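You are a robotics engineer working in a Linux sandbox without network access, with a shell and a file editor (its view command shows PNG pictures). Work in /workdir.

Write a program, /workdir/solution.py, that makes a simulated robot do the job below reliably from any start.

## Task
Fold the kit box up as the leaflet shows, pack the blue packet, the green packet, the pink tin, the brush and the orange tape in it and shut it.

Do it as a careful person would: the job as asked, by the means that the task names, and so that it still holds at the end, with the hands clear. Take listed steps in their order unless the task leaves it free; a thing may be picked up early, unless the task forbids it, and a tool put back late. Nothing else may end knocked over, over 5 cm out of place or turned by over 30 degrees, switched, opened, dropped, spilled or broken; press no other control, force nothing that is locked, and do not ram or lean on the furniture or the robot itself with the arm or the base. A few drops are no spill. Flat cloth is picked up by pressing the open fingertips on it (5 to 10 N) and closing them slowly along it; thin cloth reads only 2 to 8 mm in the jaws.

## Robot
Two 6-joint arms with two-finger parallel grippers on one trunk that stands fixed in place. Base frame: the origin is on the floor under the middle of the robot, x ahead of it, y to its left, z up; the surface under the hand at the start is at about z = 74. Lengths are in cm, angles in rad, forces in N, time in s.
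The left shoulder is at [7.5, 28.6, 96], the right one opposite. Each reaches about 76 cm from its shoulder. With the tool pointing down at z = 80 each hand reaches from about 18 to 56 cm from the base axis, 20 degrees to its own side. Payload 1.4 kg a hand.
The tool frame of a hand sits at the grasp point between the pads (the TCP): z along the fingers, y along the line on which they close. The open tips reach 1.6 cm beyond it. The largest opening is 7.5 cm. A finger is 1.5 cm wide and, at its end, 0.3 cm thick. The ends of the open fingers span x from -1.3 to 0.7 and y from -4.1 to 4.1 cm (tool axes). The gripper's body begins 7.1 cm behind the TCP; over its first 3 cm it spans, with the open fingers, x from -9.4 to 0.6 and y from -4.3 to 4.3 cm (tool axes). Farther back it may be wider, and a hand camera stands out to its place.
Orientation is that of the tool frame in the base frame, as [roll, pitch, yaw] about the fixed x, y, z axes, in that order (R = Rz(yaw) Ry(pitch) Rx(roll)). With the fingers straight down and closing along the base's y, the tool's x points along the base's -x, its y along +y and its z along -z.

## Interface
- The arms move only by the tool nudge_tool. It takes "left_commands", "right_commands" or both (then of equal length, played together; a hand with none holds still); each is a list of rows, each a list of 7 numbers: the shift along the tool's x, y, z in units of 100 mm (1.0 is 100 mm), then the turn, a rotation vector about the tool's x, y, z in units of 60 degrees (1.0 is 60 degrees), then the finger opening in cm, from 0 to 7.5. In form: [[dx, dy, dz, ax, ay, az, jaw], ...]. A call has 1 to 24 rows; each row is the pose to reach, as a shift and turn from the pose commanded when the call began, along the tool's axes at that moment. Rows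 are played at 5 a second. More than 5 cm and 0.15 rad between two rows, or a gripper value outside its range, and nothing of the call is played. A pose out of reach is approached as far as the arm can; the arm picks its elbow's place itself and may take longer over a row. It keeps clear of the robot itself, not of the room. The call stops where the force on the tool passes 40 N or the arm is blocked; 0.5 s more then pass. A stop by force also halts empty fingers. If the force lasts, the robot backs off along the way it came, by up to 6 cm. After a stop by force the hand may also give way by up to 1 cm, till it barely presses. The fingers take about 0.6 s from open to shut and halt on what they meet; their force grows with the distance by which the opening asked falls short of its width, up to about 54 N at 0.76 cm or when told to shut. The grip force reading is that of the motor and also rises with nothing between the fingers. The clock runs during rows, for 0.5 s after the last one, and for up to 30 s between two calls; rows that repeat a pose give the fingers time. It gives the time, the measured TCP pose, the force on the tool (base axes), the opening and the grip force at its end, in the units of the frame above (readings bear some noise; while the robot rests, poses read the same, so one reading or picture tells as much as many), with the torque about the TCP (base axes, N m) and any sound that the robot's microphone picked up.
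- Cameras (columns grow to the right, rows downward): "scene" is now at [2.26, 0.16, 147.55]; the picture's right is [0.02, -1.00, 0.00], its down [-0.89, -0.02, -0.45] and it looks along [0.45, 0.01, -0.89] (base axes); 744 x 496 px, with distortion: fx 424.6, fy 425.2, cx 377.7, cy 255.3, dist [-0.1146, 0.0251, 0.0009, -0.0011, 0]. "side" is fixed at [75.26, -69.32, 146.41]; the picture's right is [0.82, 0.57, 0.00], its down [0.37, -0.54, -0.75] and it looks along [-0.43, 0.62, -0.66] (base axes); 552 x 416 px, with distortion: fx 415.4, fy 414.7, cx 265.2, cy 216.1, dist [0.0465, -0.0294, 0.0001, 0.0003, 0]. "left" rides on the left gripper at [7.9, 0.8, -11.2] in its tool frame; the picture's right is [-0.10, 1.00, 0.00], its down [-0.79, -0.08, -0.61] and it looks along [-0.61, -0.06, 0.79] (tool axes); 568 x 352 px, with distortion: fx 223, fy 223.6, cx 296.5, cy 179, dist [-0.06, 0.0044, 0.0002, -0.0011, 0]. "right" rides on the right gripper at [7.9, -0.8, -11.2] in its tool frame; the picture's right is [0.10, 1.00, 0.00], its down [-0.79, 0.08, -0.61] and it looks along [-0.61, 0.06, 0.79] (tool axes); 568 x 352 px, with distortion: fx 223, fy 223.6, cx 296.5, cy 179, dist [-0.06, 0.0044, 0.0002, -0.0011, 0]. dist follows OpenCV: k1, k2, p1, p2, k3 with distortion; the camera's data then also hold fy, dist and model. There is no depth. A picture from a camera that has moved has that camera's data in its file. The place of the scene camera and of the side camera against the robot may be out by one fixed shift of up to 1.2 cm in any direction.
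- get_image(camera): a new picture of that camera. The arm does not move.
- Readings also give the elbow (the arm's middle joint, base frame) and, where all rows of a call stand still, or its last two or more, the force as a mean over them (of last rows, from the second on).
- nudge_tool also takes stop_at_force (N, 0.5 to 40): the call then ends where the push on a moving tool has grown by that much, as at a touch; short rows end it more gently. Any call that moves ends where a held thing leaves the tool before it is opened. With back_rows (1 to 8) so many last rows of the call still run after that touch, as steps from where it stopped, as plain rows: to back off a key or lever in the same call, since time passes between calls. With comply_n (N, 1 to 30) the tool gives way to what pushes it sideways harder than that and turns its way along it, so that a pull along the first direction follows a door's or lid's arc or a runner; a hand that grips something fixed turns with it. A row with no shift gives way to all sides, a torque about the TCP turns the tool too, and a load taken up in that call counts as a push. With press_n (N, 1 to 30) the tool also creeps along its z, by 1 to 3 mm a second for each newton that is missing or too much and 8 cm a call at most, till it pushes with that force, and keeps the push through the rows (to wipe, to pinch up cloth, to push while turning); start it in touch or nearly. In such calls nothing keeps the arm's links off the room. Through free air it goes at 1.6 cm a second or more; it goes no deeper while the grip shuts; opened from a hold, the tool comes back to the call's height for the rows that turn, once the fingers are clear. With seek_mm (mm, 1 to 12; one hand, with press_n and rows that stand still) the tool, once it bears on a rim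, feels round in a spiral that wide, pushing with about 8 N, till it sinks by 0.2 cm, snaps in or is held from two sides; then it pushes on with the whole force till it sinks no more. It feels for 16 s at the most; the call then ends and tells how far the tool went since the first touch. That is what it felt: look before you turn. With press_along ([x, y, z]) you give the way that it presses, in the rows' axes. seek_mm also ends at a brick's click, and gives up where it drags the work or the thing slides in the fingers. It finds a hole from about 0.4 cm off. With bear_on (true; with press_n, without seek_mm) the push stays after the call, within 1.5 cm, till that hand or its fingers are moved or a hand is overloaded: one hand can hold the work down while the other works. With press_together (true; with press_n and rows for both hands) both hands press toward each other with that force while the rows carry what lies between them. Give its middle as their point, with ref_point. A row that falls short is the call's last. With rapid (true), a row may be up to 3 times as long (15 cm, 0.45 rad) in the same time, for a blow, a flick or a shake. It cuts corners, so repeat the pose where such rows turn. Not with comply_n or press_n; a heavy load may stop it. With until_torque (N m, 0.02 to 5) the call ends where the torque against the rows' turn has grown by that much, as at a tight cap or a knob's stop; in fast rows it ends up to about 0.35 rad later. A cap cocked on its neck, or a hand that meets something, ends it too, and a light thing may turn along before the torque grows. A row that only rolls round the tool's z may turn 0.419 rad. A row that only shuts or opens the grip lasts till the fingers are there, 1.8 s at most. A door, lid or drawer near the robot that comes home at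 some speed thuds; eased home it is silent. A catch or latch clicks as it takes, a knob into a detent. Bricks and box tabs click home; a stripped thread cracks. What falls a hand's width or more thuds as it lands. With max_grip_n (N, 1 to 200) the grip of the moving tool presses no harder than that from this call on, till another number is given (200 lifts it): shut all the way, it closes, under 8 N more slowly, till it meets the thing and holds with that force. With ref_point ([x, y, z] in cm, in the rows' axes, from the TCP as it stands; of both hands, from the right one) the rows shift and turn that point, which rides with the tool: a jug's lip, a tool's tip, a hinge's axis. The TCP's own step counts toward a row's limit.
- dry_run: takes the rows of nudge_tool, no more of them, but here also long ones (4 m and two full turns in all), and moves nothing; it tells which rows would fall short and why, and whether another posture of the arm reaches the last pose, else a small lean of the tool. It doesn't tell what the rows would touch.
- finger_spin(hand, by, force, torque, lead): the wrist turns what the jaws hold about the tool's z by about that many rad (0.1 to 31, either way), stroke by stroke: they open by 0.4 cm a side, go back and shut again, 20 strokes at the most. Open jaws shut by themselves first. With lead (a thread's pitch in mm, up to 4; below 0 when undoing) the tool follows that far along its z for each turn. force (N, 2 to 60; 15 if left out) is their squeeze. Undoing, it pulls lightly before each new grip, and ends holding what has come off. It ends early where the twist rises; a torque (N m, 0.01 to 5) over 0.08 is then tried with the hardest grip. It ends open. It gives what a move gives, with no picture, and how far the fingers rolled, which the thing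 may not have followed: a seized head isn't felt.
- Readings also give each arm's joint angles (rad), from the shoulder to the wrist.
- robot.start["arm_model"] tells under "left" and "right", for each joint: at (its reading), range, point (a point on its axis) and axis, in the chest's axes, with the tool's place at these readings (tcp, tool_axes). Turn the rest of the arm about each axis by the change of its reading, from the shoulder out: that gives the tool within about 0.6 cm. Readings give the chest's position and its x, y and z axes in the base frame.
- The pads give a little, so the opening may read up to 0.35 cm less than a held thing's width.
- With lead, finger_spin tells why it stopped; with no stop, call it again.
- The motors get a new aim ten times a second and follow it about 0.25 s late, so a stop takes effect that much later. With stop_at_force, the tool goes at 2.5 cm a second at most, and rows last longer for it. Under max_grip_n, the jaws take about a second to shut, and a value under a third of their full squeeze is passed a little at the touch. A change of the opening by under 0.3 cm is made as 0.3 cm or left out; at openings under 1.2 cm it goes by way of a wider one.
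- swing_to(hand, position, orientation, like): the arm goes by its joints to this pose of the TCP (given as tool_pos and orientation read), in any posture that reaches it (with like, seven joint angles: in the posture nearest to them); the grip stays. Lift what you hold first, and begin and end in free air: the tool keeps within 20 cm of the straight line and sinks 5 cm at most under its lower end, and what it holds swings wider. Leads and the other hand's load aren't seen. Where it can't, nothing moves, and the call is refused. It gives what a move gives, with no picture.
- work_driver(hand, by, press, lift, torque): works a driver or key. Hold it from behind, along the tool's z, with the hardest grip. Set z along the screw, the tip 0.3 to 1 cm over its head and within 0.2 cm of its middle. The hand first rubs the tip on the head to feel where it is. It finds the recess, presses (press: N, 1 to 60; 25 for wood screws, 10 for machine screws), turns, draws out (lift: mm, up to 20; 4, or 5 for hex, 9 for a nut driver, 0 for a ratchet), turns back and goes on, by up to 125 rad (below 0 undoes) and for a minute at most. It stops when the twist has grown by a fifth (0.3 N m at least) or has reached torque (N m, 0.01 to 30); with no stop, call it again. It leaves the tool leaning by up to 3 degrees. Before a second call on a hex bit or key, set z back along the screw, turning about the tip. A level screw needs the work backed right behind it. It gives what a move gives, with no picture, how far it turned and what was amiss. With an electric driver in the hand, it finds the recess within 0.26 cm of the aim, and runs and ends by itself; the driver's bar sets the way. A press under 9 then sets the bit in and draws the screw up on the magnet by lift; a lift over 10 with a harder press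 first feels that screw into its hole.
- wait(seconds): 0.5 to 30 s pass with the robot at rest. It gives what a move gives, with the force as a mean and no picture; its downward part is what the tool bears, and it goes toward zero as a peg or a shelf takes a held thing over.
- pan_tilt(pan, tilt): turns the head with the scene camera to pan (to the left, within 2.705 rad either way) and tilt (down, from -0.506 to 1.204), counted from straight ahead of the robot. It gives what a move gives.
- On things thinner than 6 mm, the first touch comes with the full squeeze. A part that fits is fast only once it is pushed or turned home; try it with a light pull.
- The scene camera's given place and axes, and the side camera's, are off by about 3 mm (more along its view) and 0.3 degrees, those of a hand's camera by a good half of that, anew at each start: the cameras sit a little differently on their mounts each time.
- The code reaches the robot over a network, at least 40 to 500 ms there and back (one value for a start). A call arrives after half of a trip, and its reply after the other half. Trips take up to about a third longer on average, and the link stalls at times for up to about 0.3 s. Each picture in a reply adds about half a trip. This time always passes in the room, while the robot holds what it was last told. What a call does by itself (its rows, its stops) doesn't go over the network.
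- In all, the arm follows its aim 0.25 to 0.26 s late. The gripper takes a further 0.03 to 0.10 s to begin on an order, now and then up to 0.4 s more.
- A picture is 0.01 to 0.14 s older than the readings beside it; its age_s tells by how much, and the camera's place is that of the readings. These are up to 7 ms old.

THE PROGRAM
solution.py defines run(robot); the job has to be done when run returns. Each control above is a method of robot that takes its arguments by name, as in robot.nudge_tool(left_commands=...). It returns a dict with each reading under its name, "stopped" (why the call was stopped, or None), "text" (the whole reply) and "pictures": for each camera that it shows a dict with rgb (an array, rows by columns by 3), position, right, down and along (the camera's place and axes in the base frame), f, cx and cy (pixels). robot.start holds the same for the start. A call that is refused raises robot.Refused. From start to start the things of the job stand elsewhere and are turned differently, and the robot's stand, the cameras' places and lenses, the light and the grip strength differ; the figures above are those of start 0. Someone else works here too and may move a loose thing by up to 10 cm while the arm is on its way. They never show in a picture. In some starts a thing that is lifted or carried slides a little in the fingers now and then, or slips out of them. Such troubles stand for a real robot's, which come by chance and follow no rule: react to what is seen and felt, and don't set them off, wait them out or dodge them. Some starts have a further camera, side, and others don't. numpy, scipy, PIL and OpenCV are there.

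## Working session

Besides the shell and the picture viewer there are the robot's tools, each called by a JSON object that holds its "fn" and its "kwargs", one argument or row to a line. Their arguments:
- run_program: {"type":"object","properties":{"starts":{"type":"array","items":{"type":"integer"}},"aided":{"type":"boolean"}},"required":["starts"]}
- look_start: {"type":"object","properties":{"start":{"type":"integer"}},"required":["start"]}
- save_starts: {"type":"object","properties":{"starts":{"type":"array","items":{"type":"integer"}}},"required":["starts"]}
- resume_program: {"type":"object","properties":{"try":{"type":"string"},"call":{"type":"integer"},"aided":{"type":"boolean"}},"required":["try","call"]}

Start 0 reads:
clock: 0.0
left_tool_pos: [26.62, 6.48, 100.03]
left_orientation: [3.138, 0.003, 3.131]
left_contact_force: [0.0, -0.1, -0.5]
left_wrist_torque: [0.01, 0.01, 0.02]
left_grip_width: 7.5
left_finger_force: 0.1
left_joint angles: [0.757, 0.278, 0.0, 1.426, 1.436, 1.576, 0.749]
left_elbow: [12.69, 23.61, 121.41]
right_tool_pos: [37.51, -30.32, 95.01]
right_orientation: [3.133, 0.004, -3.126]
right_contact_force: [-1.0, 0.4, 0.3]
right_wrist_torque: [0.01, 0.02, -0.04]
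right_grip_width: 7.5
right_finger_force: 0.0
right_joint angles: [-0.01, 0.335, 0.0, 1.552, 1.253, 1.562, -0.026]
right_elbow: [16.7, -30.09, 120.91]
chest position: [0.0, 0.02, 95.98]
chest axes: [[1.0, 0.0, 0.0], [0.0, 1.0, 0.0], [0.0, 0.0, 1.0]]
head pan, tilt: [0.023, 1.1]
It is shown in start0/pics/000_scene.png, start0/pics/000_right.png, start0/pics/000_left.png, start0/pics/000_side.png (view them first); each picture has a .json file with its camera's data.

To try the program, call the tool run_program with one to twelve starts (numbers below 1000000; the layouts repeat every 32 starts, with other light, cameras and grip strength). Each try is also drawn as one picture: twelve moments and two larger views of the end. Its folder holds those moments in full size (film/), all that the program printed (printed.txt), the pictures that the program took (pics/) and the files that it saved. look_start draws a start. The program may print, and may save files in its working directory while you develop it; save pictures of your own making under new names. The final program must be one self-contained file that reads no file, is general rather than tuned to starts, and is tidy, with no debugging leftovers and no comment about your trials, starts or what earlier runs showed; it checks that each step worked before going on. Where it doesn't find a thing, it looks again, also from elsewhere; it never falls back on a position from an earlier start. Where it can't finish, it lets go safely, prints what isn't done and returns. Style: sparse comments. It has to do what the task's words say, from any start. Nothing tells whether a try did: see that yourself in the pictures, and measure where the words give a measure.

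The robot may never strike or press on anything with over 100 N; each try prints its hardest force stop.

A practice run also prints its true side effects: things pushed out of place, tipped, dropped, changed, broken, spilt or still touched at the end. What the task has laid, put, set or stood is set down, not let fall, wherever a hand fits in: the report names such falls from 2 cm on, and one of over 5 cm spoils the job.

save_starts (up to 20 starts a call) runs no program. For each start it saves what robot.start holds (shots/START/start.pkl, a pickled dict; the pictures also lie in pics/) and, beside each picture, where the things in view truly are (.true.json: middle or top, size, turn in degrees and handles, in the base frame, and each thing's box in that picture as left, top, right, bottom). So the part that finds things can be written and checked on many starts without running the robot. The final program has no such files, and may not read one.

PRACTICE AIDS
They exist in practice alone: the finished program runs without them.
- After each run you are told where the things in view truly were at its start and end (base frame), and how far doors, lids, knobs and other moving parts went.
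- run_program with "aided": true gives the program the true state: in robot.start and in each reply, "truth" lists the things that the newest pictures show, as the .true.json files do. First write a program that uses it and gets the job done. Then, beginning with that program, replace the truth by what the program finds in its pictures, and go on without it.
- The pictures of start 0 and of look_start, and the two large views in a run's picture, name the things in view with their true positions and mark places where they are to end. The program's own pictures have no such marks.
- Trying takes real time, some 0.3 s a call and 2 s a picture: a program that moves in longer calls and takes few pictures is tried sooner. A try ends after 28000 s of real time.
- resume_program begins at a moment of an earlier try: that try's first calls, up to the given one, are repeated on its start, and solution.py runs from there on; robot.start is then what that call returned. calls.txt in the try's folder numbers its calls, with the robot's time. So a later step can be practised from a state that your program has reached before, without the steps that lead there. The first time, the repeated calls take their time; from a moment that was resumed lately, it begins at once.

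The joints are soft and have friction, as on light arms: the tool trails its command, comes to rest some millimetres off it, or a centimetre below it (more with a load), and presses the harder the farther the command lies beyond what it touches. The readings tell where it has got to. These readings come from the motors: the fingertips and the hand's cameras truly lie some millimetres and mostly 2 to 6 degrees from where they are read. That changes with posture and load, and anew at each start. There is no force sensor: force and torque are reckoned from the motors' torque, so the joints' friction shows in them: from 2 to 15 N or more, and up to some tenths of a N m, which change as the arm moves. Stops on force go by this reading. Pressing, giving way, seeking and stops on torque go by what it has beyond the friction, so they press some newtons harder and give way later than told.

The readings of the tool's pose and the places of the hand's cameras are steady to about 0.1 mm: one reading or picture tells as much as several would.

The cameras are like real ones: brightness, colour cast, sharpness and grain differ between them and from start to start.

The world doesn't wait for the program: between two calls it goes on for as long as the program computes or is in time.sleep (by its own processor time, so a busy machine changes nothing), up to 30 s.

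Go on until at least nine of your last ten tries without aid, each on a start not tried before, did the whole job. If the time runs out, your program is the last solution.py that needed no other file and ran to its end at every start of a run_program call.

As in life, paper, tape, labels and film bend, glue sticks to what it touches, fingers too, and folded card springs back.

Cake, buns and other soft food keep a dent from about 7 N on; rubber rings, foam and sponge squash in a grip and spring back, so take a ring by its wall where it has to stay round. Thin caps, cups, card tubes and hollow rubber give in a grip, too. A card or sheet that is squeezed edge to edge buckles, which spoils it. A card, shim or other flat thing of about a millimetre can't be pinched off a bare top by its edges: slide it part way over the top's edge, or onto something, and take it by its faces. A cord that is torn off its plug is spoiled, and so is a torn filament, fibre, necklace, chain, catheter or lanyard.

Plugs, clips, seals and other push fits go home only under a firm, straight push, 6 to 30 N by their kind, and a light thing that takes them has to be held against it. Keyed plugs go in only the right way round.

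```bash
cd /workdir; ls -laR . | head -50; nproc; free -g; python3 -c "import cv2, scipy, numpy; print(cv2.__version__, scipy.__version__, numpy.__version__)"; cat start0/pics/*.json
```

```text
.:
total 16
drwxr-xr-x  4 agent agent 4096 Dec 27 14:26 .
drwxr-xr-x 22 root  root  4096 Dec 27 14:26 ..
drwxr-xr-x  2 agent agent 4096 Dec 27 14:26 pics
drwxr-xr-x  3 agent agent 4096 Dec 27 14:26 start0

./pics:
total 8
drwxr-xr-x 2 agent agent 4096 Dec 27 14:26 .
drwxr-xr-x 4 agent agent 4096 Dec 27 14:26 ..

./start0:
total 12
drwxr-xr-x 3 agent agent 4096 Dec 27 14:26 .
drwxr-xr-x 4 agent agent 4096 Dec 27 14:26 ..
drwxr-xr-x 2 agent agent 4096 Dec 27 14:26 pics

./start0/pics:
total 1340
drwxr-xr-x 2 agent agent   4096 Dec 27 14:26 .
drwxr-xr-x 3 agent agent   4096 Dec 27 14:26 ..
-rw-r--r-- 1 agent agent    272 Jan  1  1970 000_left.json
-rw-r--r-- 1 agent agent 246582 Jan  1  1970 000_left.png
-rw-r--r-- 1 agent agent    274 Jan  1  1970 000_right.json
-rw-r--r-- 1 agent agent 244076 Jan  1  1970 000_right.png
-rw-r--r-- 1 agent agent    273 Jan  1  1970 000_scene.json
-rw-r--r-- 1 agent agent 481513 Jan  1  1970 000_scene.png
-rw-r--r-- 1 agent agent    272 Jan  1  1970 000_side.json
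-rw-r--r-- 1 agent agent 368482 Jan  1  1970 000_side.png
2
               total        used        free      shared  buff/cache   available
Mem:               3           0           3           0           0           3
Swap:              0           0           0
4.12.0 1.16.1 2.3.5
{"position": [18.63, 7.3, 111.32], "right": [0.1068, 0.9942, 0.0037], "down": [0.7833, -0.0865, 0.6155], "along": [0.6123, -0.0628, -0.7881], "f": 223.0, "cx": 296.5, "cy": 179.0, "fy": 223.6, "dist": [-0.06, 0.0044, 0.0002, -0.0011, 0], "model": "radial", "age_s": 0.047}{"position": [29.64, -31.24, 106.17], "right": [-0.1136, 0.9934, 0.0088], "down": [0.7837, 0.0843, 0.6154], "along": [0.6106, 0.0767, -0.7882], "f": 223.0, "cx": 296.5, "cy": 179.0, "fy": 223.6, "dist": [-0.06, 0.0044, 0.0002, -0.0011, 0], "model": "radial", "age_s": 0.034}{"position": [2.26, 0.16, 147.55], "right": [0.0233, -0.9997, 0.0], "down": [-0.8905, -0.0207, -0.4545], "along": [0.4544, 0.0106, -0.8907], "f": 424.6, "cx": 377.7, "cy": 255.3, "fy": 425.2, "dist": [-0.1146, 0.0251, 0.0009, -0.0011, 0], "model": "radial", "age_s": 0.022}{"position": [75.26, -69.32, 146.41], "right": [0.824, 0.5666, 0.0], "down": [0.3716, -0.5404, -0.7549], "along": [-0.4278, 0.622, -0.6558], "f": 415.4, "cx": 265.2, "cy": 216.1, "fy": 414.7, "dist": [0.0465, -0.0294, 0.0001, 0.0003, 0], "model": "radial", "age_s": 0.104}
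```

View /workdir/start0/pics/000_scene.png

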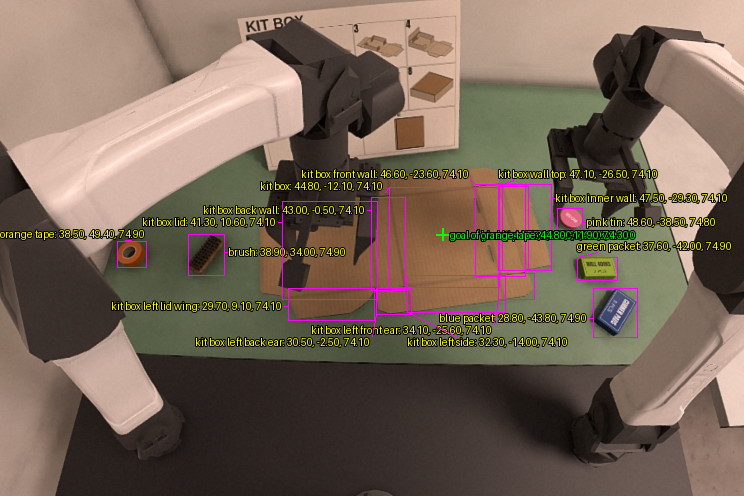

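View /workdir/start0/pics/000_right.png

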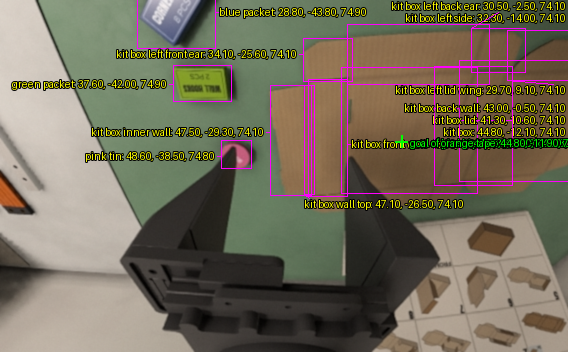

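View /workdir/start0/pics/000_left.png

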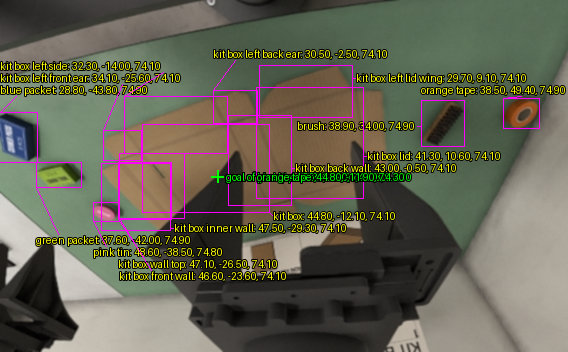

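View /workdir/start0/pics/000_side.png

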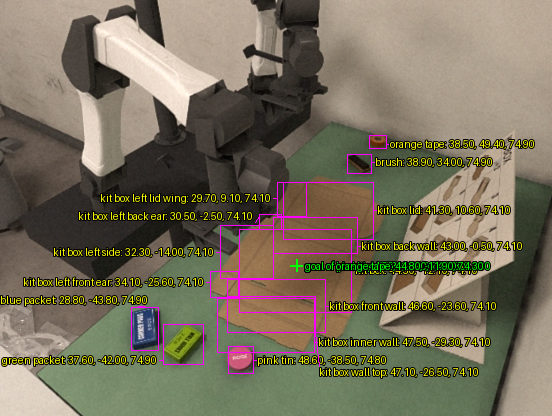

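{"fn": "save_starts", "kwargs": {
  "starts": [0,1,2,3,4,5,6,7,8,9,10,11,12,13,14,15]
}}

```text
shots/0: start.pkl, pics/000_scene.true.json, pics/000_right.true.json, pics/000_left.true.json, pics/000_side.true.json
shots/1: start.pkl, pics/000_scene.true.json, pics/000_right.true.json, pics/000_left.true.json, pics/000_side.true.json
shots/2: start.pkl, pics/000_scene.true.json, pics/000_right.true.json, pics/000_left.true.json, pics/000_side.true.json
shots/3: start.pkl, pics/000_scene.true.json, pics/000_right.true.json, pics/000_left.true.json, pics/000_side.true.json
shots/4: start.pkl, pics/000_scene.true.json, pics/000_right.true.json, pics/000_left.true.json, pics/000_side.true.json
shots/5: start.pkl, pics/000_scene.true.json, pics/000_right.true.json, pics/000_left.true.json, pics/000_side.true.json
shots/6: start.pkl, pics/000_scene.true.json, pics/000_right.true.json, pics/000_left.true.json, pics/000_side.true.json
shots/7: start.pkl, pics/000_scene.true.json, pics/000_right.true.json, pics/000_left.true.json, pics/000_side.true.json
shots/8: start.pkl, pics/000_scene.true.json, pics/000_right.true.json, pics/000_left.true.json, pics/000_side.true.json
shots/9: start.pkl, pics/000_scene.true.json, pics/000_right.true.json, pics/000_left.true.json, pics/000_side.true.json
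shots/10: start.pkl, pics/000_scene.true.json, pics/000_right.true.json, pics/000_left.true.json, pics/000_side.true.json
shots/11: start.pkl, pics/000_scene.true.json, pics/000_right.true.json, pics/000_left.true.json, pics/000_side.true.json
shots/12: start.pkl, pics/000_scene.true.json, pics/000_right.true.json, pics/000_left.true.json, pics/000_side.true.json
shots/13: start.pkl, pics/000_scene.true.json, pics/000_right.true.json, pics/000_left.true.json, pics/000_side.true.json
shots/14: start.pkl, pics/000_scene.true.json, pics/000_right.true.json, pics/000_left.true.json, pics/000_side.true.json
shots/15: start.pkl, pics/000_scene.true.json, pics/000_right.true.json, pics/000_left.true.json, pics/000_side.true.json
```

{"fn": "save_starts", "kwargs": {
  "starts": [16,17,18,19,20,21,22,23,24,25,26,27,28,29,30,31]
}}

```text
shots/16: start.pkl, pics/000_scene.true.json, pics/000_right.true.json, pics/000_left.true.json, pics/000_side.true.json
shots/17: start.pkl, pics/000_scene.true.json, pics/000_right.true.json, pics/000_left.true.json, pics/000_side.true.json
shots/18: start.pkl, pics/000_scene.true.json, pics/000_right.true.json, pics/000_left.true.json, pics/000_side.true.json
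shots/19: start.pkl, pics/000_scene.true.json, pics/000_right.true.json, pics/000_left.true.json, pics/000_side.true.json
shots/20: start.pkl, pics/000_scene.true.json, pics/000_right.true.json, pics/000_left.true.json, pics/000_side.true.json
shots/21: start.pkl, pics/000_scene.true.json, pics/000_right.true.json, pics/000_left.true.json, pics/000_side.true.json
shots/22: start.pkl, pics/000_scene.true.json, pics/000_right.true.json, pics/000_left.true.json, pics/000_side.true.json
shots/23: start.pkl, pics/000_scene.true.json, pics/000_right.true.json, pics/000_left.true.json, pics/000_side.true.json
shots/24: start.pkl, pics/000_scene.true.json, pics/000_right.true.json, pics/000_left.true.json, pics/000_side.true.json
shots/25: start.pkl, pics/000_scene.true.json, pics/000_right.true.json, pics/000_left.true.json, pics/000_side.true.json
shots/26: start.pkl, pics/000_scene.true.json, pics/000_right.true.json, pics/000_left.true.json, pics/000_side.true.json
shots/27: start.pkl, pics/000_scene.true.json, pics/000_right.true.json, pics/000_left.true.json, pics/000_side.true.json
shots/28: start.pkl, pics/000_scene.true.json, pics/000_right.true.json, pics/000_left.true.json, pics/000_side.true.json
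shots/29: start.pkl, pics/000_scene.true.json, pics/000_right.true.json, pics/000_left.true.json, pics/000_side.true.json
shots/30: start.pkl, pics/000_scene.true.json, pics/000_right.true.json, pics/000_left.true.json, pics/000_side.true.json
shots/31: start.pkl, pics/000_scene.true.json, pics/000_right.true.json, pics/000_left.true.json, pics/000_side.true.json
```

```bash
cd /workdir; ls shots/0 shots/0/pics; cat shots/0/pics/000_scene.true.json; echo; python3 -c "
import pickle
d=pickle.load(open('shots/0/start.pkl','rb'))
for k,v in d.items():
    if k=='pictures':
        for c,p in v.items(): print(c,{a:(b.shape if hasattr(b,'shape') else b) for a,b in p.items()})
    else: print(k,':',v)
"
```

```text
shots/0:
pics
start.pkl

shots/0/pics:
000_left.json
000_left.png
000_left.true.json
000_right.json
000_right.png
000_right.true.json
000_scene.json
000_scene.png
000_scene.true.json
000_side.json
000_side.png
000_side.true.json
{"time_s": 0.0, "things": [{"name": "kit box", "centre": [44.8, -12.1, 74.1], "size": [20.3, 18.3, 0.3], "yaw": 9.0, "tilt": 0, "foot_top_z": [74.0, 74.3], "box": [389, 187, 499, 287]}, {"name": "blue packet", "centre": [28.8, -43.8, 74.9], "size": [8.0, 4.5, 1.8], "yaw": 140.0, "tilt": 0, "foot_top_z": [74.0, 75.8], "box": [593, 288, 637, 337]}, {"name": "kit box inside", "top": [44.8, -11.9, 74.3], "size": [17.6, 14.6], "yaw": 9.0}, {"name": "green packet", "centre": [37.6, -42.0, 74.9], "size": [6.5, 4.0, 1.8], "yaw": -88.0, "tilt": 0, "foot_top_z": [74.0, 75.8], "box": [577, 257, 617, 280]}, {"name": "pink tin", "centre": [48.6, -38.5, 74.8], "size": [4.6, 4.6, 1.7], "yaw": 44.0, "tilt": 0, "foot_top_z": [74.0, 75.7], "box": [557, 208, 582, 231]}, {"name": "brush", "centre": [38.9, 34.0, 74.9], "size": [8.0, 3.0, 1.9], "yaw": 154.0, "tilt":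 0, "foot_top_z": [74.0, 75.9], "box": [188, 234, 224, 275]}, {"name": "orange tape", "centre": [38.5, 49.4, 74.9], "size": [5.0, 5.0, 1.8], "yaw": 96.0, "tilt": 0, "foot_top_z": [74.0, 75.8], "box": [117, 241, 146, 267]}, {"name": "kit box left front ear", "centre": [34.1, -25.6, 74.1], "handles": [[35.4, -27.7, 74.1]], "moves": "turns", "axis": [-0.99, -0.15, 0.0], "pivot": [33.6, -22.7, 74.1], "now": -0.0, "shut_open": [90.0, 0.0], "box": [498, 273, 534, 299]}, {"name": "kit box inner wall", "centre": [47.5, -29.3, 74.1], "handles": [[47.8, -31.0, 74.1]], "moves": "turns", "axis": [-0.99, -0.15, 0.0], "pivot": [47.1, -26.8, 74.1], "now": -0.0, "shut_open": [90.0, 0.0], "box": [502, 184, 551, 270]}, {"name": "kit box wall top", "centre": [47.1, -26.5, 74.1], "moves": "turns", "axis": [-0.99, -0.15, 0.0], "pivot": [47.0, -26.1, 74.1], "now": -0.0, "shut_open": [90.0, 0.0], "box": [498, 186, 528, 270]}, {"name": "kit box front wall", "centre": [46.6, -23.6, 74.1], "moves": "turns", "axis": [-0.99, -0.15, 0.0], "pivot": [46.2, -21.1, 74.1], "now": -0.0, "shut_open": [90.0, 0.0], "box": [475, 184, 525, 276]}, {"name": "kit box left lid wing", "centre": [29.7, 9.1, 74.1], "handles": [[28.0, 10.1, 74.1]], "moves": "turns", "axis": [-0.15, 0.99, 0.0], "pivot": [31.7, 9.1, 74.1], "now": 0.0, "shut_open": [90.0, 0.0], "box": [288, 288, 374, 320]}, {"name": "kit box left side", "centre": [32.3, -14.0, 74.1], "moves": "turns", "axis": [-0.15, 0.99, 0.0], "pivot": [34.8, -13.6, 74.1], "now": 0.0, "shut_open": [90.0, 0.0], "box": [407, 275, 505, 312]}, {"name": "kit box left back ear", "centre": [30.5, -2.5, 74.1], "handles": [[31.2, -0.1, 74.1]], "moves": "turns", "axis": [0.99, 0.15, 0.0], "pivot": [30.9, -5.3, 74.1], "now": 0.0, "shut_open": [90.0, 0.0], "box": [376, 288, 411, 314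]}, {"name": "kit box lid", "centre": [41.3, 10.6, 74.1], "moves": "turns", "axis": [0.99, 0.15, 0.0], "pivot": [42.7, 2.0, 74.1], "now": 0.0, "shut_open": [90.0, 0.0], "box": [282, 201, 377, 299]}, {"name": "kit box back wall", "centre": [43.0, -0.5, 74.1], "moves": "turns", "axis": [0.99, 0.15, 0.0], "pivot": [43.4, -3.0, 74.1], "now": -0.0, "shut_open": [90.0, 0.0], "box": [371, 197, 405, 290]}]}
stopped : None
text : clock: 0.0
left_tool_pos: [26.62, 6.48, 100.03]
left_orientation: [3.138, 0.003, 3.131]
left_contact_force: [0.0, -0.1, -0.5]
left_wrist_torque: [0.01, 0.01, 0.02]
left_grip_width: 7.5
left_finger_force: 0.1
left_joint angles: [0.757, 0.278, 0.0, 1.426, 1.436, 1.576, 0.749]
left_elbow: [12.69, 23.61, 121.41]
right_tool_pos: [37.51, -30.32, 95.01]
right_orientation: [3.133, 0.004, -3.126]
right_contact_force: [-1.0, 0.4, 0.3]
right_wrist_torque: [0.01, 0.02, -0.04]
right_grip_width: 7.5
right_finger_force: 0.0
right_joint angles: [-0.01, 0.335, 0.0, 1.552, 1.253, 1.562, -0.026]
right_elbow: [16.7, -30.09, 120.91]
chest position: [0.0, 0.02, 95.98]
chest axes: [[1.0, 0.0, 0.0], [0.0, 1.0, 0.0], [0.0, 0.0, 1.0]]
head pan, tilt: [0.023, 1.1]
clock : 0.0
left_tool_pos : [26.62, 6.48, 100.03]
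left_orientation : [3.138, 0.003, 3.131]
left_contact_force : [0.0, -0.1, -0.5]
left_wrist_torque : [0.01, 0.01, 0.02]
left_grip_width : 7.5
left_finger_force : 0.1
left_joint angles : [0.757, 0.278, 0.0, 1.426, 1.436, 1.576, 0.749]
left_elbow : [12.69, 23.61, 121.41]
right_tool_pos : [37.51, -30.32, 95.01]
right_orientation : [3.133, 0.004, -3.126]
right_contact_force : [-1.0, 0.4, 0.3]
right_wrist_torque : [0.01, 0.02, -0.04]
right_grip_width : 7.5
right_finger_force : 0.0
right_joint angles : [-0.01, 0.335, 0.0, 1.552, 1.253, 1.562, -0.026]
right_elbow : [16.7, -30.09, 120.91]
chest position : [0.0, 0.02, 95.98]
chest axes : [[1.0, 0.0, 0.0], [0.0, 1.0, 0.0], [0.0, 0.0, 1.0]]
head pan, tilt : [0.023, 1.1]
scene {'position': (3,), 'right': (3,), 'down': (3,), 'along': (3,), 'f': 424.6, 'cx': 377.7, 'cy': 255.3, 'fy': 425.2, 'dist': (5,), 'model': 'radial', 'age_s': 0.022, 'rgb': (496, 744, 3)}
right {'position': (3,), 'right': (3,), 'down': (3,), 'along': (3,), 'f': 223.0, 'cx': 296.5, 'cy': 179.0, 'fy': 223.6, 'dist': (5,), 'model': 'radial', 'age_s': 0.034, 'rgb': (352, 568, 3)}
left {'position': (3,), 'right': (3,), 'down': (3,), 'along': (3,), 'f': 223.0, 'cx': 296.5, 'cy': 179.0, 'fy': 223.6, 'dist': (5,), 'model': 'radial', 'age_s': 0.047, 'rgb': (352, 568, 3)}
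side {'position': (3,), 'right': (3,), 'down': (3,), 'along': (3,), 'f': 415.4, 'cx': 265.2, 'cy': 216.1, 'fy': 414.7, 'dist': (5,), 'model': 'radial', 'age_s': 0.104, 'rgb': (416, 552, 3)}
arm_model : {'left': {'at': [0.75817, 0.27838, 0.0, 1.42628, 1.43606, 1.57568, 0.7484], 'range': [[-2.58309, 3.01942], [-1.53589, 2.05949], [0.0, 0.0], [0.03491, 3.05433], [-1.53589, 1.53589], [0.03491, 3.10669], [-2.05949, 2.05949]], 'point': [[6.0, 30.0, -4.09], [7.45, 28.62, 0.0], [7.45, 28.62, 0.0], [12.72, 23.64, 25.38], [30.93, 6.39, 28.06], [33.8, 3.67, 20.67], [30.95, 6.4, 17.13]], 'axis': [[0.0, 0.0, -1.0], [0.6876, 0.7261, 0.0], [0.0, 0.0, 0.0], [0.6876, 0.7261, 0.0], [0.6876, 0.7261, 0.0], [0.7261, -0.6876, 0.0009], [-0.004, -0.0029, 1.0]], 'slides': [False, False, False, False, False, False, False], 'tcp': [26.6, 6.48, 4.01], 'tool_axes': [[-0.9999, 0.0098, -0.004], [0.0098, 0.9999, 0.003], [0.004, 0.0029, -1.0]]}, 'right': {'at': [-0.01065, 0.33493, 0.0, 1.5509, 1.25315, 1.56207, -0.02635], 'range': [[-2.58309, 3.01942], [-1.53589, 2.05949], [0.0, 0.0], [0.03491, 3.05433], [-1.53589, 1.53589], [0.03491, 3.10669], [-2.05949, 2.05949]], 'point': [[6.0, -30.0, -4.09], [8.0, -30.02, 0.0], [8.0, -30.02, 0.0], [16.68, -30.11, 24.93], [41.83, -30.38, 23.05], [45.8, -30.42, 15.66], [41.86, -30.35, 12.12]], 'axis': [[0.0, 0.0, 1.0], [0.0106, 0.9999, 0.0], [0.0, 0.0, 0.0], [0.0106, 0.9999, 0.0], [0.0106, 0.9999, 0.0], [-0.9999, 0.0106, -0.0026], [0.0027, 0.0086, -1.0]], 'slides': [False, False, False, False, False, False, False], 'tcp': [37.5, -30.31, -1.0], 'tool_axes': [[-0.9999, -0.0157, -0.0029], [-0.0157, 0.9998, 0.0086], [0.0027, 0.0086, -1.0]]}}
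```

```bash
cd /workdir; mkdir -p v; cat > mont.py <<'E'
import cv2,sys,numpy as np
def mont(files,cols,out,scale=1.0,labels=None):
    ims=[cv2.imread(f) if isinstance(f,str) else f for f in files]
    ims=[cv2.resize(i,None,fx=scale,fy=scale,interpolation=cv2.INTER_AREA if scale<1 else cv2.INTER_CUBIC) for i in ims]
    h=max(i.shape[0] for i in ims);w=max(i.shape[1] for i in ims)
    rows=(len(ims)+cols-1)//cols
    M=np.zeros((rows*h,cols*w,3),np.uint8)
    for k,i in enumerate(ims):
        r,c=divmod(k,cols)
        M[r*h:r*h+i.shape[0],c*w:c*w+i.shape[1]]=i
        t=labels[k] if labels else (files[k][-28:] if isinstance(files[k],str) else str(k))
        cv2.putText(M,str(t),(c*w+3,r*h+14),0,0.45,(0,255,255),1)
    cv2.imwrite(out,M)
if __name__=='__main__':
    mont(sys.argv[4:],int(sys.argv[2]),sys.argv[1],float(sys.argv[3]))
E
python3 mont.py v/a.png 3 0.85 shots/{0,1,2,3,4,5,6,7,8,9,10,11}/pics/000_scene.png
python3 - <<'E'
import json,glob,pickle
for s in range(32):
    T={}
    for f in glob.glob(f'shots/{s}/pics/*.true.json'):
        for t in json.load(open(f))['things']: T[t['name']]=t
    d=pickle.load(open(f'shots/{s}/start.pkl','rb'))
    b=T['kit box']
    print(s,b['centre'],b['size'],b['yaw'],T['kit box inside']['size'],list(d['pictures']),d['chest position'],d['head pan, tilt'])
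    print('    ',[(n,t['centre'][:2],t['size'],t['yaw']) for n,t in T.items() if not n.startswith('kit box')])
E
```

```text
0 [44.8, -12.1, 74.1] [20.3, 18.3, 0.3] 9.0 [17.6, 14.6] ['scene', 'right', 'left', 'side'] [0.0, 0.02, 95.98] [0.023, 1.1]
     [('blue packet', [28.8, -43.8], [8.0, 4.5, 1.8], 140.0), ('green packet', [37.6, -42.0], [6.5, 4.0, 1.8], -88.0), ('pink tin', [48.6, -38.5], [4.6, 4.6, 1.7], 44.0), ('brush', [38.9, 34.0], [8.0, 3.0, 1.9], 154.0), ('orange tape', [38.5, 49.4], [5.0, 5.0, 1.8], 96.0)]
1 [44.6, -15.5, 74.1] [20.3, 18.3, 0.3] 18.0 [17.6, 14.6] ['scene', 'right', 'left', 'side'] [-0.01, -0.0, 96.0] [-0.049, 0.923]
     [('blue packet', [29.3, -46.2], [8.0, 4.5, 1.8], 70.0), ('green packet', [43.1, -52.0], [6.5, 4.0, 1.8], 75.0), ('pink tin', [47.4, -41.3], [4.6, 4.6, 1.7], -176.0), ('brush', [63.3, 35.3], [8.0, 3.0, 1.9], 104.0), ('orange tape', [30.4, 41.8], [5.0, 5.0, 1.8], -122.0)]
2 [47.6, -2.0, 74.1] [20.3, 18.3, 0.3] -12.0 [17.6, 14.6] ['scene', 'right', 'left', 'side'] [-0.01, 0.01, 96.01] [0.009, 0.981]
     [('blue packet', [62.6, -43.4], [8.0, 4.5, 1.8], -2.0), ('green packet', [55.2, -33.0], [6.5, 4.0, 1.8], -62.0), ('pink tin', [64.6, -27.5], [4.6, 4.6, 1.7], 5.0), ('brush', [47.6, 49.9], [8.0, 3.0, 1.9], 17.0), ('orange tape', [41.3, 35.8], [5.0, 5.0, 1.8], 69.0)]
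3 [44.7, 6.4, 74.1] [20.3, 18.3, 0.3] 29.0 [17.6, 14.6] ['scene', 'right', 'left', 'side'] [-0.01, -0.0, 95.98] [0.119, 1.018]
     [('blue packet', [58.7, -17.9], [8.0, 4.5, 1.8], 159.0), ('green packet', [40.0, -28.0], [6.5, 4.0, 1.8], 11.0), ('pink tin', [49.2, -23.3], [4.6, 4.6, 1.7], -157.0), ('brush', [38.1, 48.6], [8.0, 3.0, 1.9], 140.0), ('orange tape', [46.8, 42.7], [5.0, 5.0, 1.8], -171.0)]
4 [47.6, -4.0, 74.1] [20.3, 18.3, 0.3] 2.0 [17.6, 14.6] ['scene', 'right', 'left', 'side'] [-0.0, -0.0, 95.99] [0.031, 0.956]
     [('blue packet', [66.5, -30.0], [8.0, 4.5, 1.8], -73.0), ('green packet', [56.8, -35.4], [6.5, 4.0, 1.8], 11.0), ('pink tin', [48.4, -46.1], [4.6, 4.6, 1.7], 81.0), ('brush', [48.3, 37.9], [8.0, 3.0, 1.9], 5.0), ('orange tape', [63.0, 34.1], [5.0, 5.0, 1.8], -2.0)]
5 [44.1, 7.2, 74.1] [20.3, 18.3, 0.3] -14.0 [17.6, 14.6] ['scene', 'right', 'left', 'side'] [0.0, 0.01, 95.99] [0.024, 1.04]
     [('blue packet', [37.6, -19.5], [8.0, 4.5, 1.8], -119.0), ('green packet', [41.9, -31.0], [6.5, 4.0, 1.8], -155.0), ('pink tin', [65.2, -8.7], [4.6, 4.6, 1.7], -3.0), ('brush', [66.2, 45.7], [8.0, 3.0, 1.9], -129.0), ('orange tape', [53.4, 49.8], [5.0, 5.0, 1.8], 22.0)]
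6 [44.1, -13.2, 74.1] [20.3, 18.3, 0.3] 11.0 [17.6, 14.6] ['scene', 'right', 'left', 'side'] [0.0, -0.02, 95.99] [0.0, 1.005]
     [('blue packet', [47.0, -42.8], [8.0, 4.5, 1.8], 25.0), ('green packet', [54.1, -53.3], [6.5, 4.0, 1.8], 97.0), ('pink tin', [66.6, -28.3], [4.6, 4.6, 1.7], -65.0), ('brush', [40.7, 30.8], [8.0, 3.0, 1.9], 32.0), ('orange tape', [44.0, 40.1], [5.0, 5.0, 1.8], -26.0)]
7 [50.3, -6.7, 74.1] [20.3, 18.3, 0.3] 18.0 [17.6, 14.6] ['scene', 'right', 'left', 'side'] [0.01, -0.0, 96.01] [-0.019, 0.843]
     [('blue packet', [41.4, -34.5], [8.0, 4.5, 1.8], 156.0), ('green packet', [66.1, -29.0], [6.5, 4.0, 1.8], 42.0), ('pink tin', [67.9, -40.1], [4.6, 4.6, 1.7], 129.0), ('brush', [48.4, 43.9], [8.0, 3.0, 1.9], -131.0), ('orange tape', [65.0, 32.8], [5.0, 5.0, 1.8], 135.0), ('clamp bar', [65.0, -74.0], [17.0, 2.4, 1.0], 0.0)]
8 [44.3, -9.2, 74.1] [20.3, 18.3, 0.3] 20.0 [17.6, 14.6] ['scene', 'right', 'left', 'side'] [0.01, -0.0, 95.99] [-0.054, 0.934]
     [('blue packet', [31.4, -37.7], [8.0, 4.5, 1.8], -107.0), ('green packet', [59.4, -39.3], [6.5, 4.0, 1.8], 100.0), ('pink tin', [49.1, -48.6], [4.6, 4.6, 1.7], -84.0), ('brush', [54.1, 38.2], [8.0, 3.0, 1.9], -88.0), ('orange tape', [54.1, 52.1], [5.0, 5.0, 1.8], 40.0)]
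9 [45.4, 5.5, 74.1] [20.3, 18.3, 0.3] 38.0 [17.6, 14.6] ['scene', 'right', 'left', 'side'] [0.0, 0.0, 96.0] [0.103, 1.028]
     [('blue packet', [32.1, -30.2], [8.0, 4.5, 1.8], 56.0), ('green packet', [46.7, -33.5], [6.5, 4.0, 1.8], -21.0), ('pink tin', [57.4, -23.6], [4.6, 4.6, 1.7], 35.0), ('brush', [63.5, 46.6], [8.0, 3.0, 1.9], 135.0), ('orange tape', [35.7, 57.0], [5.0, 5.0, 1.8], 71.0)]
10 [33.9, -0.1, 74.1] [20.3, 18.3, 0.3] -9.0 [17.6, 14.6] ['scene', 'right', 'left', 'side'] [0.0, -0.01, 96.01] [0.211, 1.131]
     [('blue packet', [60.6, -29.5], [8.0, 4.5, 1.8], -49.0), ('green packet', [36.3, -29.5], [6.5, 4.0, 1.8], 38.0), ('pink tin', [28.3, -23.9], [4.6, 4.6, 1.7], 86.0), ('brush', [24.5, 41.5], [8.0, 3.0, 1.9], -112.0), ('orange tape', [44.3, 43.9], [5.0, 5.0, 1.8], 87.0)]
11 [49.5, -1.9, 74.1] [20.3, 18.3, 0.3] 13.0 [17.6, 14.6] ['scene', 'right', 'left', 'side'] [0.02, -0.01, 96.0] [-0.031, 0.946]
     [('blue packet', [43.0, -38.9], [8.0, 4.5, 1.8], -87.0), ('green packet', [61.7, -36.9], [6.5, 4.0, 1.8], 159.0), ('pink tin', [64.7, -28.5], [4.6, 4.6, 1.7], -102.0), ('brush', [54.5, 52.0], [8.0, 3.0, 1.9], 142.0), ('orange tape', [69.8, 36.7], [5.0, 5.0, 1.8], -47.0)]
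12 [40.5, -7.0, 74.1] [20.3, 18.3, 0.3] 1.0 [17.6, 14.6] ['scene', 'right', 'left', 'side'] [-0.0, -0.01, 95.99] [0.124, 1.035]
     [('blue packet', [65.3, -30.3], [8.0, 4.5, 1.8], -83.0), ('green packet', [30.5, -34.2], [6.5, 4.0, 1.8], -124.0), ('pink tin', [51.6, -34.0], [4.6, 4.6, 1.7], 94.0), ('brush', [43.1, 39.7], [8.0, 3.0, 1.9], -75.0), ('orange tape', [44.0, 49.0], [5.0, 5.0, 1.8], 101.0), ('clamp bar', [55.0, -74.0], [17.0, 2.4, 1.0], 0.0)]
13 [39.8, -2.5, 74.1] [20.3, 18.3, 0.3] -17.0 [17.6, 14.6] ['scene', 'right', 'left', 'side'] [-0.0, 0.02, 96.01] [0.073, 0.899]
     [('blue packet', [61.4, -26.0], [8.0, 4.5, 1.8], 58.0), ('green packet', [34.3, -40.6], [6.5, 4.0, 1.8], -105.0), ('pink tin', [43.5, -30.0], [4.6, 4.6, 1.7], 167.0), ('brush', [37.7, 46.2], [8.0, 3.0, 1.9], 52.0), ('orange tape', [55.7, 41.0], [5.0, 5.0, 1.8], 147.0)]
14 [48.4, -6.0, 74.1] [20.3, 18.3, 0.3] 6.0 [17.6, 14.6] ['scene', 'right', 'left', 'side'] [0.01, -0.01, 95.99] [0.084, 1.028]
     [('blue packet', [55.9, -34.0], [8.0, 4.5, 1.8], -132.0), ('green packet', [46.2, -47.1], [6.5, 4.0, 1.8], -34.0), ('pink tin', [68.1, -36.1], [4.6, 4.6, 1.7], 173.0), ('brush', [43.4, 50.3], [8.0, 3.0, 1.9], -57.0), ('orange tape', [42.3, 34.6], [5.0, 5.0, 1.8], 94.0)]
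15 [42.2, -1.2, 74.1] [20.3, 18.3, 0.3] -21.0 [17.6, 14.6] ['scene', 'right', 'left', 'side'] [-0.0, -0.01, 96.01] [0.199, 1.087]
     [('blue packet', [33.6, -26.2], [8.0, 4.5, 1.8], 51.0), ('green packet', [45.7, -33.4], [6.5, 4.0, 1.8], 141.0), ('pink tin', [54.9, -23.4], [4.6, 4.6, 1.7], -99.0), ('brush', [40.7, 37.8], [8.0, 3.0, 1.9], -4.0), ('orange tape', [50.8, 57.0], [5.0, 5.0, 1.8], 40.0)]
16 [50.7, -9.8, 74.1] [20.3, 18.3, 0.3] 23.0 [17.6, 14.6] ['scene', 'right', 'left', 'side'] [0.0, 0.01, 96.0] [-0.098, 0.949]
     [('blue packet', [42.8, -36.9], [8.0, 4.5, 1.8], -142.0), ('green packet', [78.0, -31.6], [6.5, 4.0, 1.8], 78.0), ('pink tin', [52.1, -37.9], [4.6, 4.6, 1.7], 66.0), ('brush', [57.2, 32.4], [8.0, 3.0, 1.9], 28.0), ('orange tape', [46.0, 47.1], [5.0, 5.0, 1.8], 151.0)]
17 [41.0, 7.5, 74.1] [20.3, 18.3, 0.3] 22.0 [17.6, 14.6] ['scene', 'right', 'left', 'side'] [-0.0, -0.01, 96.0] [0.271, 1.127]
     [('blue packet', [28.0, -30.4], [8.0, 4.5, 1.8], 32.0), ('green packet', [37.3, -18.5], [6.5, 4.0, 1.8], -154.0), ('pink tin', [41.5, -31.1], [4.6, 4.6, 1.7], -142.0), ('brush', [24.2, 55.7], [8.0, 3.0, 1.9], -95.0), ('orange tape', [47.5, 43.1], [5.0, 5.0, 1.8], -149.0)]
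18 [40.2, -3.6, 74.1] [20.3, 18.3, 0.3] 16.0 [17.6, 14.6] ['scene', 'right', 'left', 'side'] [0.01, -0.01, 95.99] [0.159, 1.157]
     [('blue packet', [24.1, -26.6], [8.0, 4.5, 1.8], -81.0), ('green packet', [34.3, -30.2], [6.5, 4.0, 1.8], 39.0), ('pink tin', [49.5, -36.7], [4.6, 4.6, 1.7], -128.0), ('brush', [39.4, 52.6], [8.0, 3.0, 1.9], 119.0), ('orange tape', [33.6, 38.5], [5.0, 5.0, 1.8], 54.0)]
19 [47.2, 6.2, 74.1] [20.3, 18.3, 0.3] -17.0 [17.6, 14.6] ['scene', 'right', 'left', 'side'] [-0.0, -0.0, 95.99] [0.271, 1.038]
     [('blue packet', [58.7, -28.4], [8.0, 4.5, 1.8], 77.0), ('green packet', [46.3, -24.4], [6.5, 4.0, 1.8], -53.0), ('pink tin', [36.5, -24.3], [4.6, 4.6, 1.7], -107.0), ('brush', [46.0, 51.7], [8.0, 3.0, 1.9], 100.0), ('orange tape', [34.9, 36.3], [5.0, 5.0, 1.8], 3.0)]
20 [50.6, -3.9, 74.1] [20.3, 18.3, 0.3] 19.0 [17.6, 14.6] ['scene', 'right', 'left', 'side'] [0.01, -0.01, 96.0] [0.152, 0.942]
     [('blue packet', [44.5, -31.5], [8.0, 4.5, 1.8], -136.0), ('green packet', [58.8, -40.7], [6.5, 4.0, 1.8], 97.0), ('pink tin', [61.9, -27.0], [4.6, 4.6, 1.7], -106.0), ('brush', [38.6, 37.3], [8.0, 3.0, 1.9], 53.0), ('orange tape', [65.7, 25.1], [5.0, 5.0, 1.8], 80.0)]
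21 [39.3, 18.6, 74.1] [20.3, 18.3, 0.3] 6.0 [17.6, 14.6] ['scene', 'right', 'left', 'side'] [-0.01, 0.01, 96.0] [0.349, 1.162]
     [('blue packet', [32.4, -18.5], [8.0, 4.5, 1.8], 136.0), ('green packet', [59.5, -16.2], [6.5, 4.0, 1.8], -135.0), ('pink tin', [64.9, -0.4], [4.6, 4.6, 1.7], 26.0), ('brush', [25.1, 59.6], [8.0, 3.0, 1.9], -101.0), ('orange tape', [35.6, 64.0], [5.0, 5.0, 1.8], -97.0), ('clamp bar', [50.0, -54.0], [17.0, 2.4, 1.0], 0.0), ('purple swatch', [41.0, -71.0], [5.6, 9.4, 0.9], -90.0)]
22 [46.0, -13.7, 74.1] [20.3, 18.3, 0.3] -20.0 [17.6, 14.6] ['scene', 'right', 'left', 'side'] [0.01, -0.01, 96.0] [-0.065, 1.035]
     [('blue packet', [37.3, -50.1], [8.0, 4.5, 1.8], -148.0), ('green packet', [58.0, -46.4], [6.5, 4.0, 1.8], 2.0), ('pink tin', [47.7, -47.8], [4.6, 4.6, 1.7], 32.0), ('brush', [48.7, 35.7], [8.0, 3.0, 1.9], 133.0), ('orange tape', [40.0, 32.8], [5.0, 5.0, 1.8], 117.0)]
23 [40.2, -7.6, 74.1] [20.3, 18.3, 0.3] 20.0 [17.6, 14.6] ['scene', 'right', 'left', 'side'] [0.02, -0.01, 96.0] [0.0, 1.019]
     [('blue packet', [43.5, -41.7], [8.0, 4.5, 1.8], 97.0), ('green packet', [71.5, -21.8], [6.5, 4.0, 1.8], -70.0), ('pink tin', [51.2, -42.3], [4.6, 4.6, 1.7], -177.0), ('brush', [32.9, 43.5], [8.0, 3.0, 1.9], -116.0), ('orange tape', [41.8, 33.3], [5.0, 5.0, 1.8], -92.0)]
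24 [34.5, -12.3, 74.1] [20.3, 18.3, 0.3] 24.0 [17.6, 14.6] ['scene', 'right', 'left', 'side'] [0.0, -0.0, 95.99] [-0.113, 1.098]
     [('blue packet', [35.1, -49.8], [8.0, 4.5, 1.8], 178.0), ('green packet', [50.8, -38.7], [6.5, 4.0, 1.8], 68.0), ('pink tin', [43.2, -40.0], [4.6, 4.6, 1.7], -71.0), ('brush', [45.1, 23.2], [8.0, 3.0, 1.9], -89.0), ('orange tape', [25.0, 33.9], [5.0, 5.0, 1.8], 19.0)]
25 [52.4, -6.8, 74.1] [20.3, 18.3, 0.3] 28.0 [17.6, 14.6] ['scene', 'right', 'left', 'side'] [-0.01, -0.01, 95.99] [-0.106, 0.929]
     [('blue packet', [48.2, -40.0], [8.0, 4.5, 1.8], 32.0), ('green packet', [59.6, -37.2], [6.5, 4.0, 1.8], -148.0), ('pink tin', [75.1, -38.5], [4.6, 4.6, 1.7], 47.0), ('brush', [44.3, 35.1], [8.0, 3.0, 1.9], 137.0), ('orange tape', [57.6, 42.8], [5.0, 5.0, 1.8], 95.0)]
26 [45.2, -9.2, 74.1] [20.3, 18.3, 0.3] 1.0 [17.6, 14.6] ['scene', 'right', 'left', 'side'] [0.0, 0.01, 96.01] [-0.061, 1.005]
     [('blue packet', [34.6, -35.9], [8.0, 4.5, 1.8], -77.0), ('green packet', [45.2, -47.8], [6.5, 4.0, 1.8], 29.0), ('pink tin', [48.6, -38.7], [4.6, 4.6, 1.7], 44.0), ('brush', [37.7, 34.7], [8.0, 3.0, 1.9], -91.0), ('orange tape', [65.9, 20.7], [5.0, 5.0, 1.8], -64.0)]
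27 [44.3, -5.6, 74.1] [20.3, 18.3, 0.3] 5.0 [17.6, 14.6] ['scene', 'right', 'left', 'side'] [0.0, -0.0, 96.01] [0.024, 1.08]
     [('blue packet', [36.0, -42.2], [8.0, 4.5, 1.8], -77.0), ('green packet', [52.5, -47.4], [6.5, 4.0, 1.8], 61.0), ('pink tin', [57.8, -34.0], [4.6, 4.6, 1.7], 19.0), ('brush', [42.0, 37.0], [8.0, 3.0, 1.9], -46.0), ('orange tape', [62.8, 32.6], [5.0, 5.0, 1.8], -150.0)]
28 [40.6, -6.8, 74.1] [20.3, 18.3, 0.3] -5.0 [17.6, 14.6] ['scene', 'right', 'left', 'side'] [-0.0, -0.02, 96.0] [-0.12, 0.951]
     [('blue packet', [69.1, -23.1], [8.0, 4.5, 1.8], 122.0), ('green packet', [37.5, -47.3], [6.5, 4.0, 1.8], -149.0), ('pink tin', [35.6, -39.2], [4.6, 4.6, 1.7], 13.0), ('brush', [43.2, 41.1], [8.0, 3.0, 1.9], 91.0), ('orange tape', [51.2, 31.7], [5.0, 5.0, 1.8], -87.0)]
29 [52.3, -10.4, 74.1] [20.3, 18.3, 0.3] 14.0 [17.6, 14.6] ['scene', 'right', 'left', 'side'] [-0.01, -0.01, 96.0] [0.037, 1.033]
     [('blue packet', [49.1, -47.2], [8.0, 4.5, 1.8], 163.0), ('green packet', [52.8, -37.2], [6.5, 4.0, 1.8], 50.0), ('pink tin', [66.1, -37.0], [4.6, 4.6, 1.7], -148.0), ('brush', [41.4, 41.9], [8.0, 3.0, 1.9], 26.0), ('orange tape', [50.4, 33.9], [5.0, 5.0, 1.8], -16.0)]
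30 [46.6, 8.4, 74.1] [20.3, 18.3, 0.3] -176.0 [17.6, 14.6] ['scene', 'right', 'left', 'side'] [0.0, -0.01, 95.98] [0.009, 0.887]
     [('blue packet', [37.9, -36.4], [8.0, 4.5, 1.8], 12.0), ('green packet', [51.3, -35.0], [6.5, 4.0, 1.8], 3.0), ('pink tin', [61.1, -31.7], [4.6, 4.6, 1.7], 164.0), ('brush', [50.4, 57.9], [8.0, 3.0, 1.9], 32.0), ('orange tape', [36.7, 47.9], [5.0, 5.0, 1.8], 126.0), ('clamp bar', [60.0, -64.0], [17.0, 2.4, 1.0], 0.0), ('purple swatch', [51.0, -81.0], [5.6, 9.4, 0.9], -90.0)]
31 [49.0, 2.1, 74.1] [20.3, 18.3, 0.3] 0.0 [17.6, 14.6] ['scene', 'right', 'left', 'side'] [-0.01, 0.02, 96.0] [0.082, 1.063]
     [('blue packet', [43.8, -23.7], [8.0, 4.5, 1.8], 153.0), ('green packet', [54.8, -31.6], [6.5, 4.0, 1.8], -60.0), ('pink tin', [36.9, -39.1], [4.6, 4.6, 1.7], -40.0), ('brush', [50.9, 47.5], [8.0, 3.0, 1.9], 139.0), ('orange tape', [29.5, 37.0], [5.0, 5.0, 1.8], -74.0)]
```

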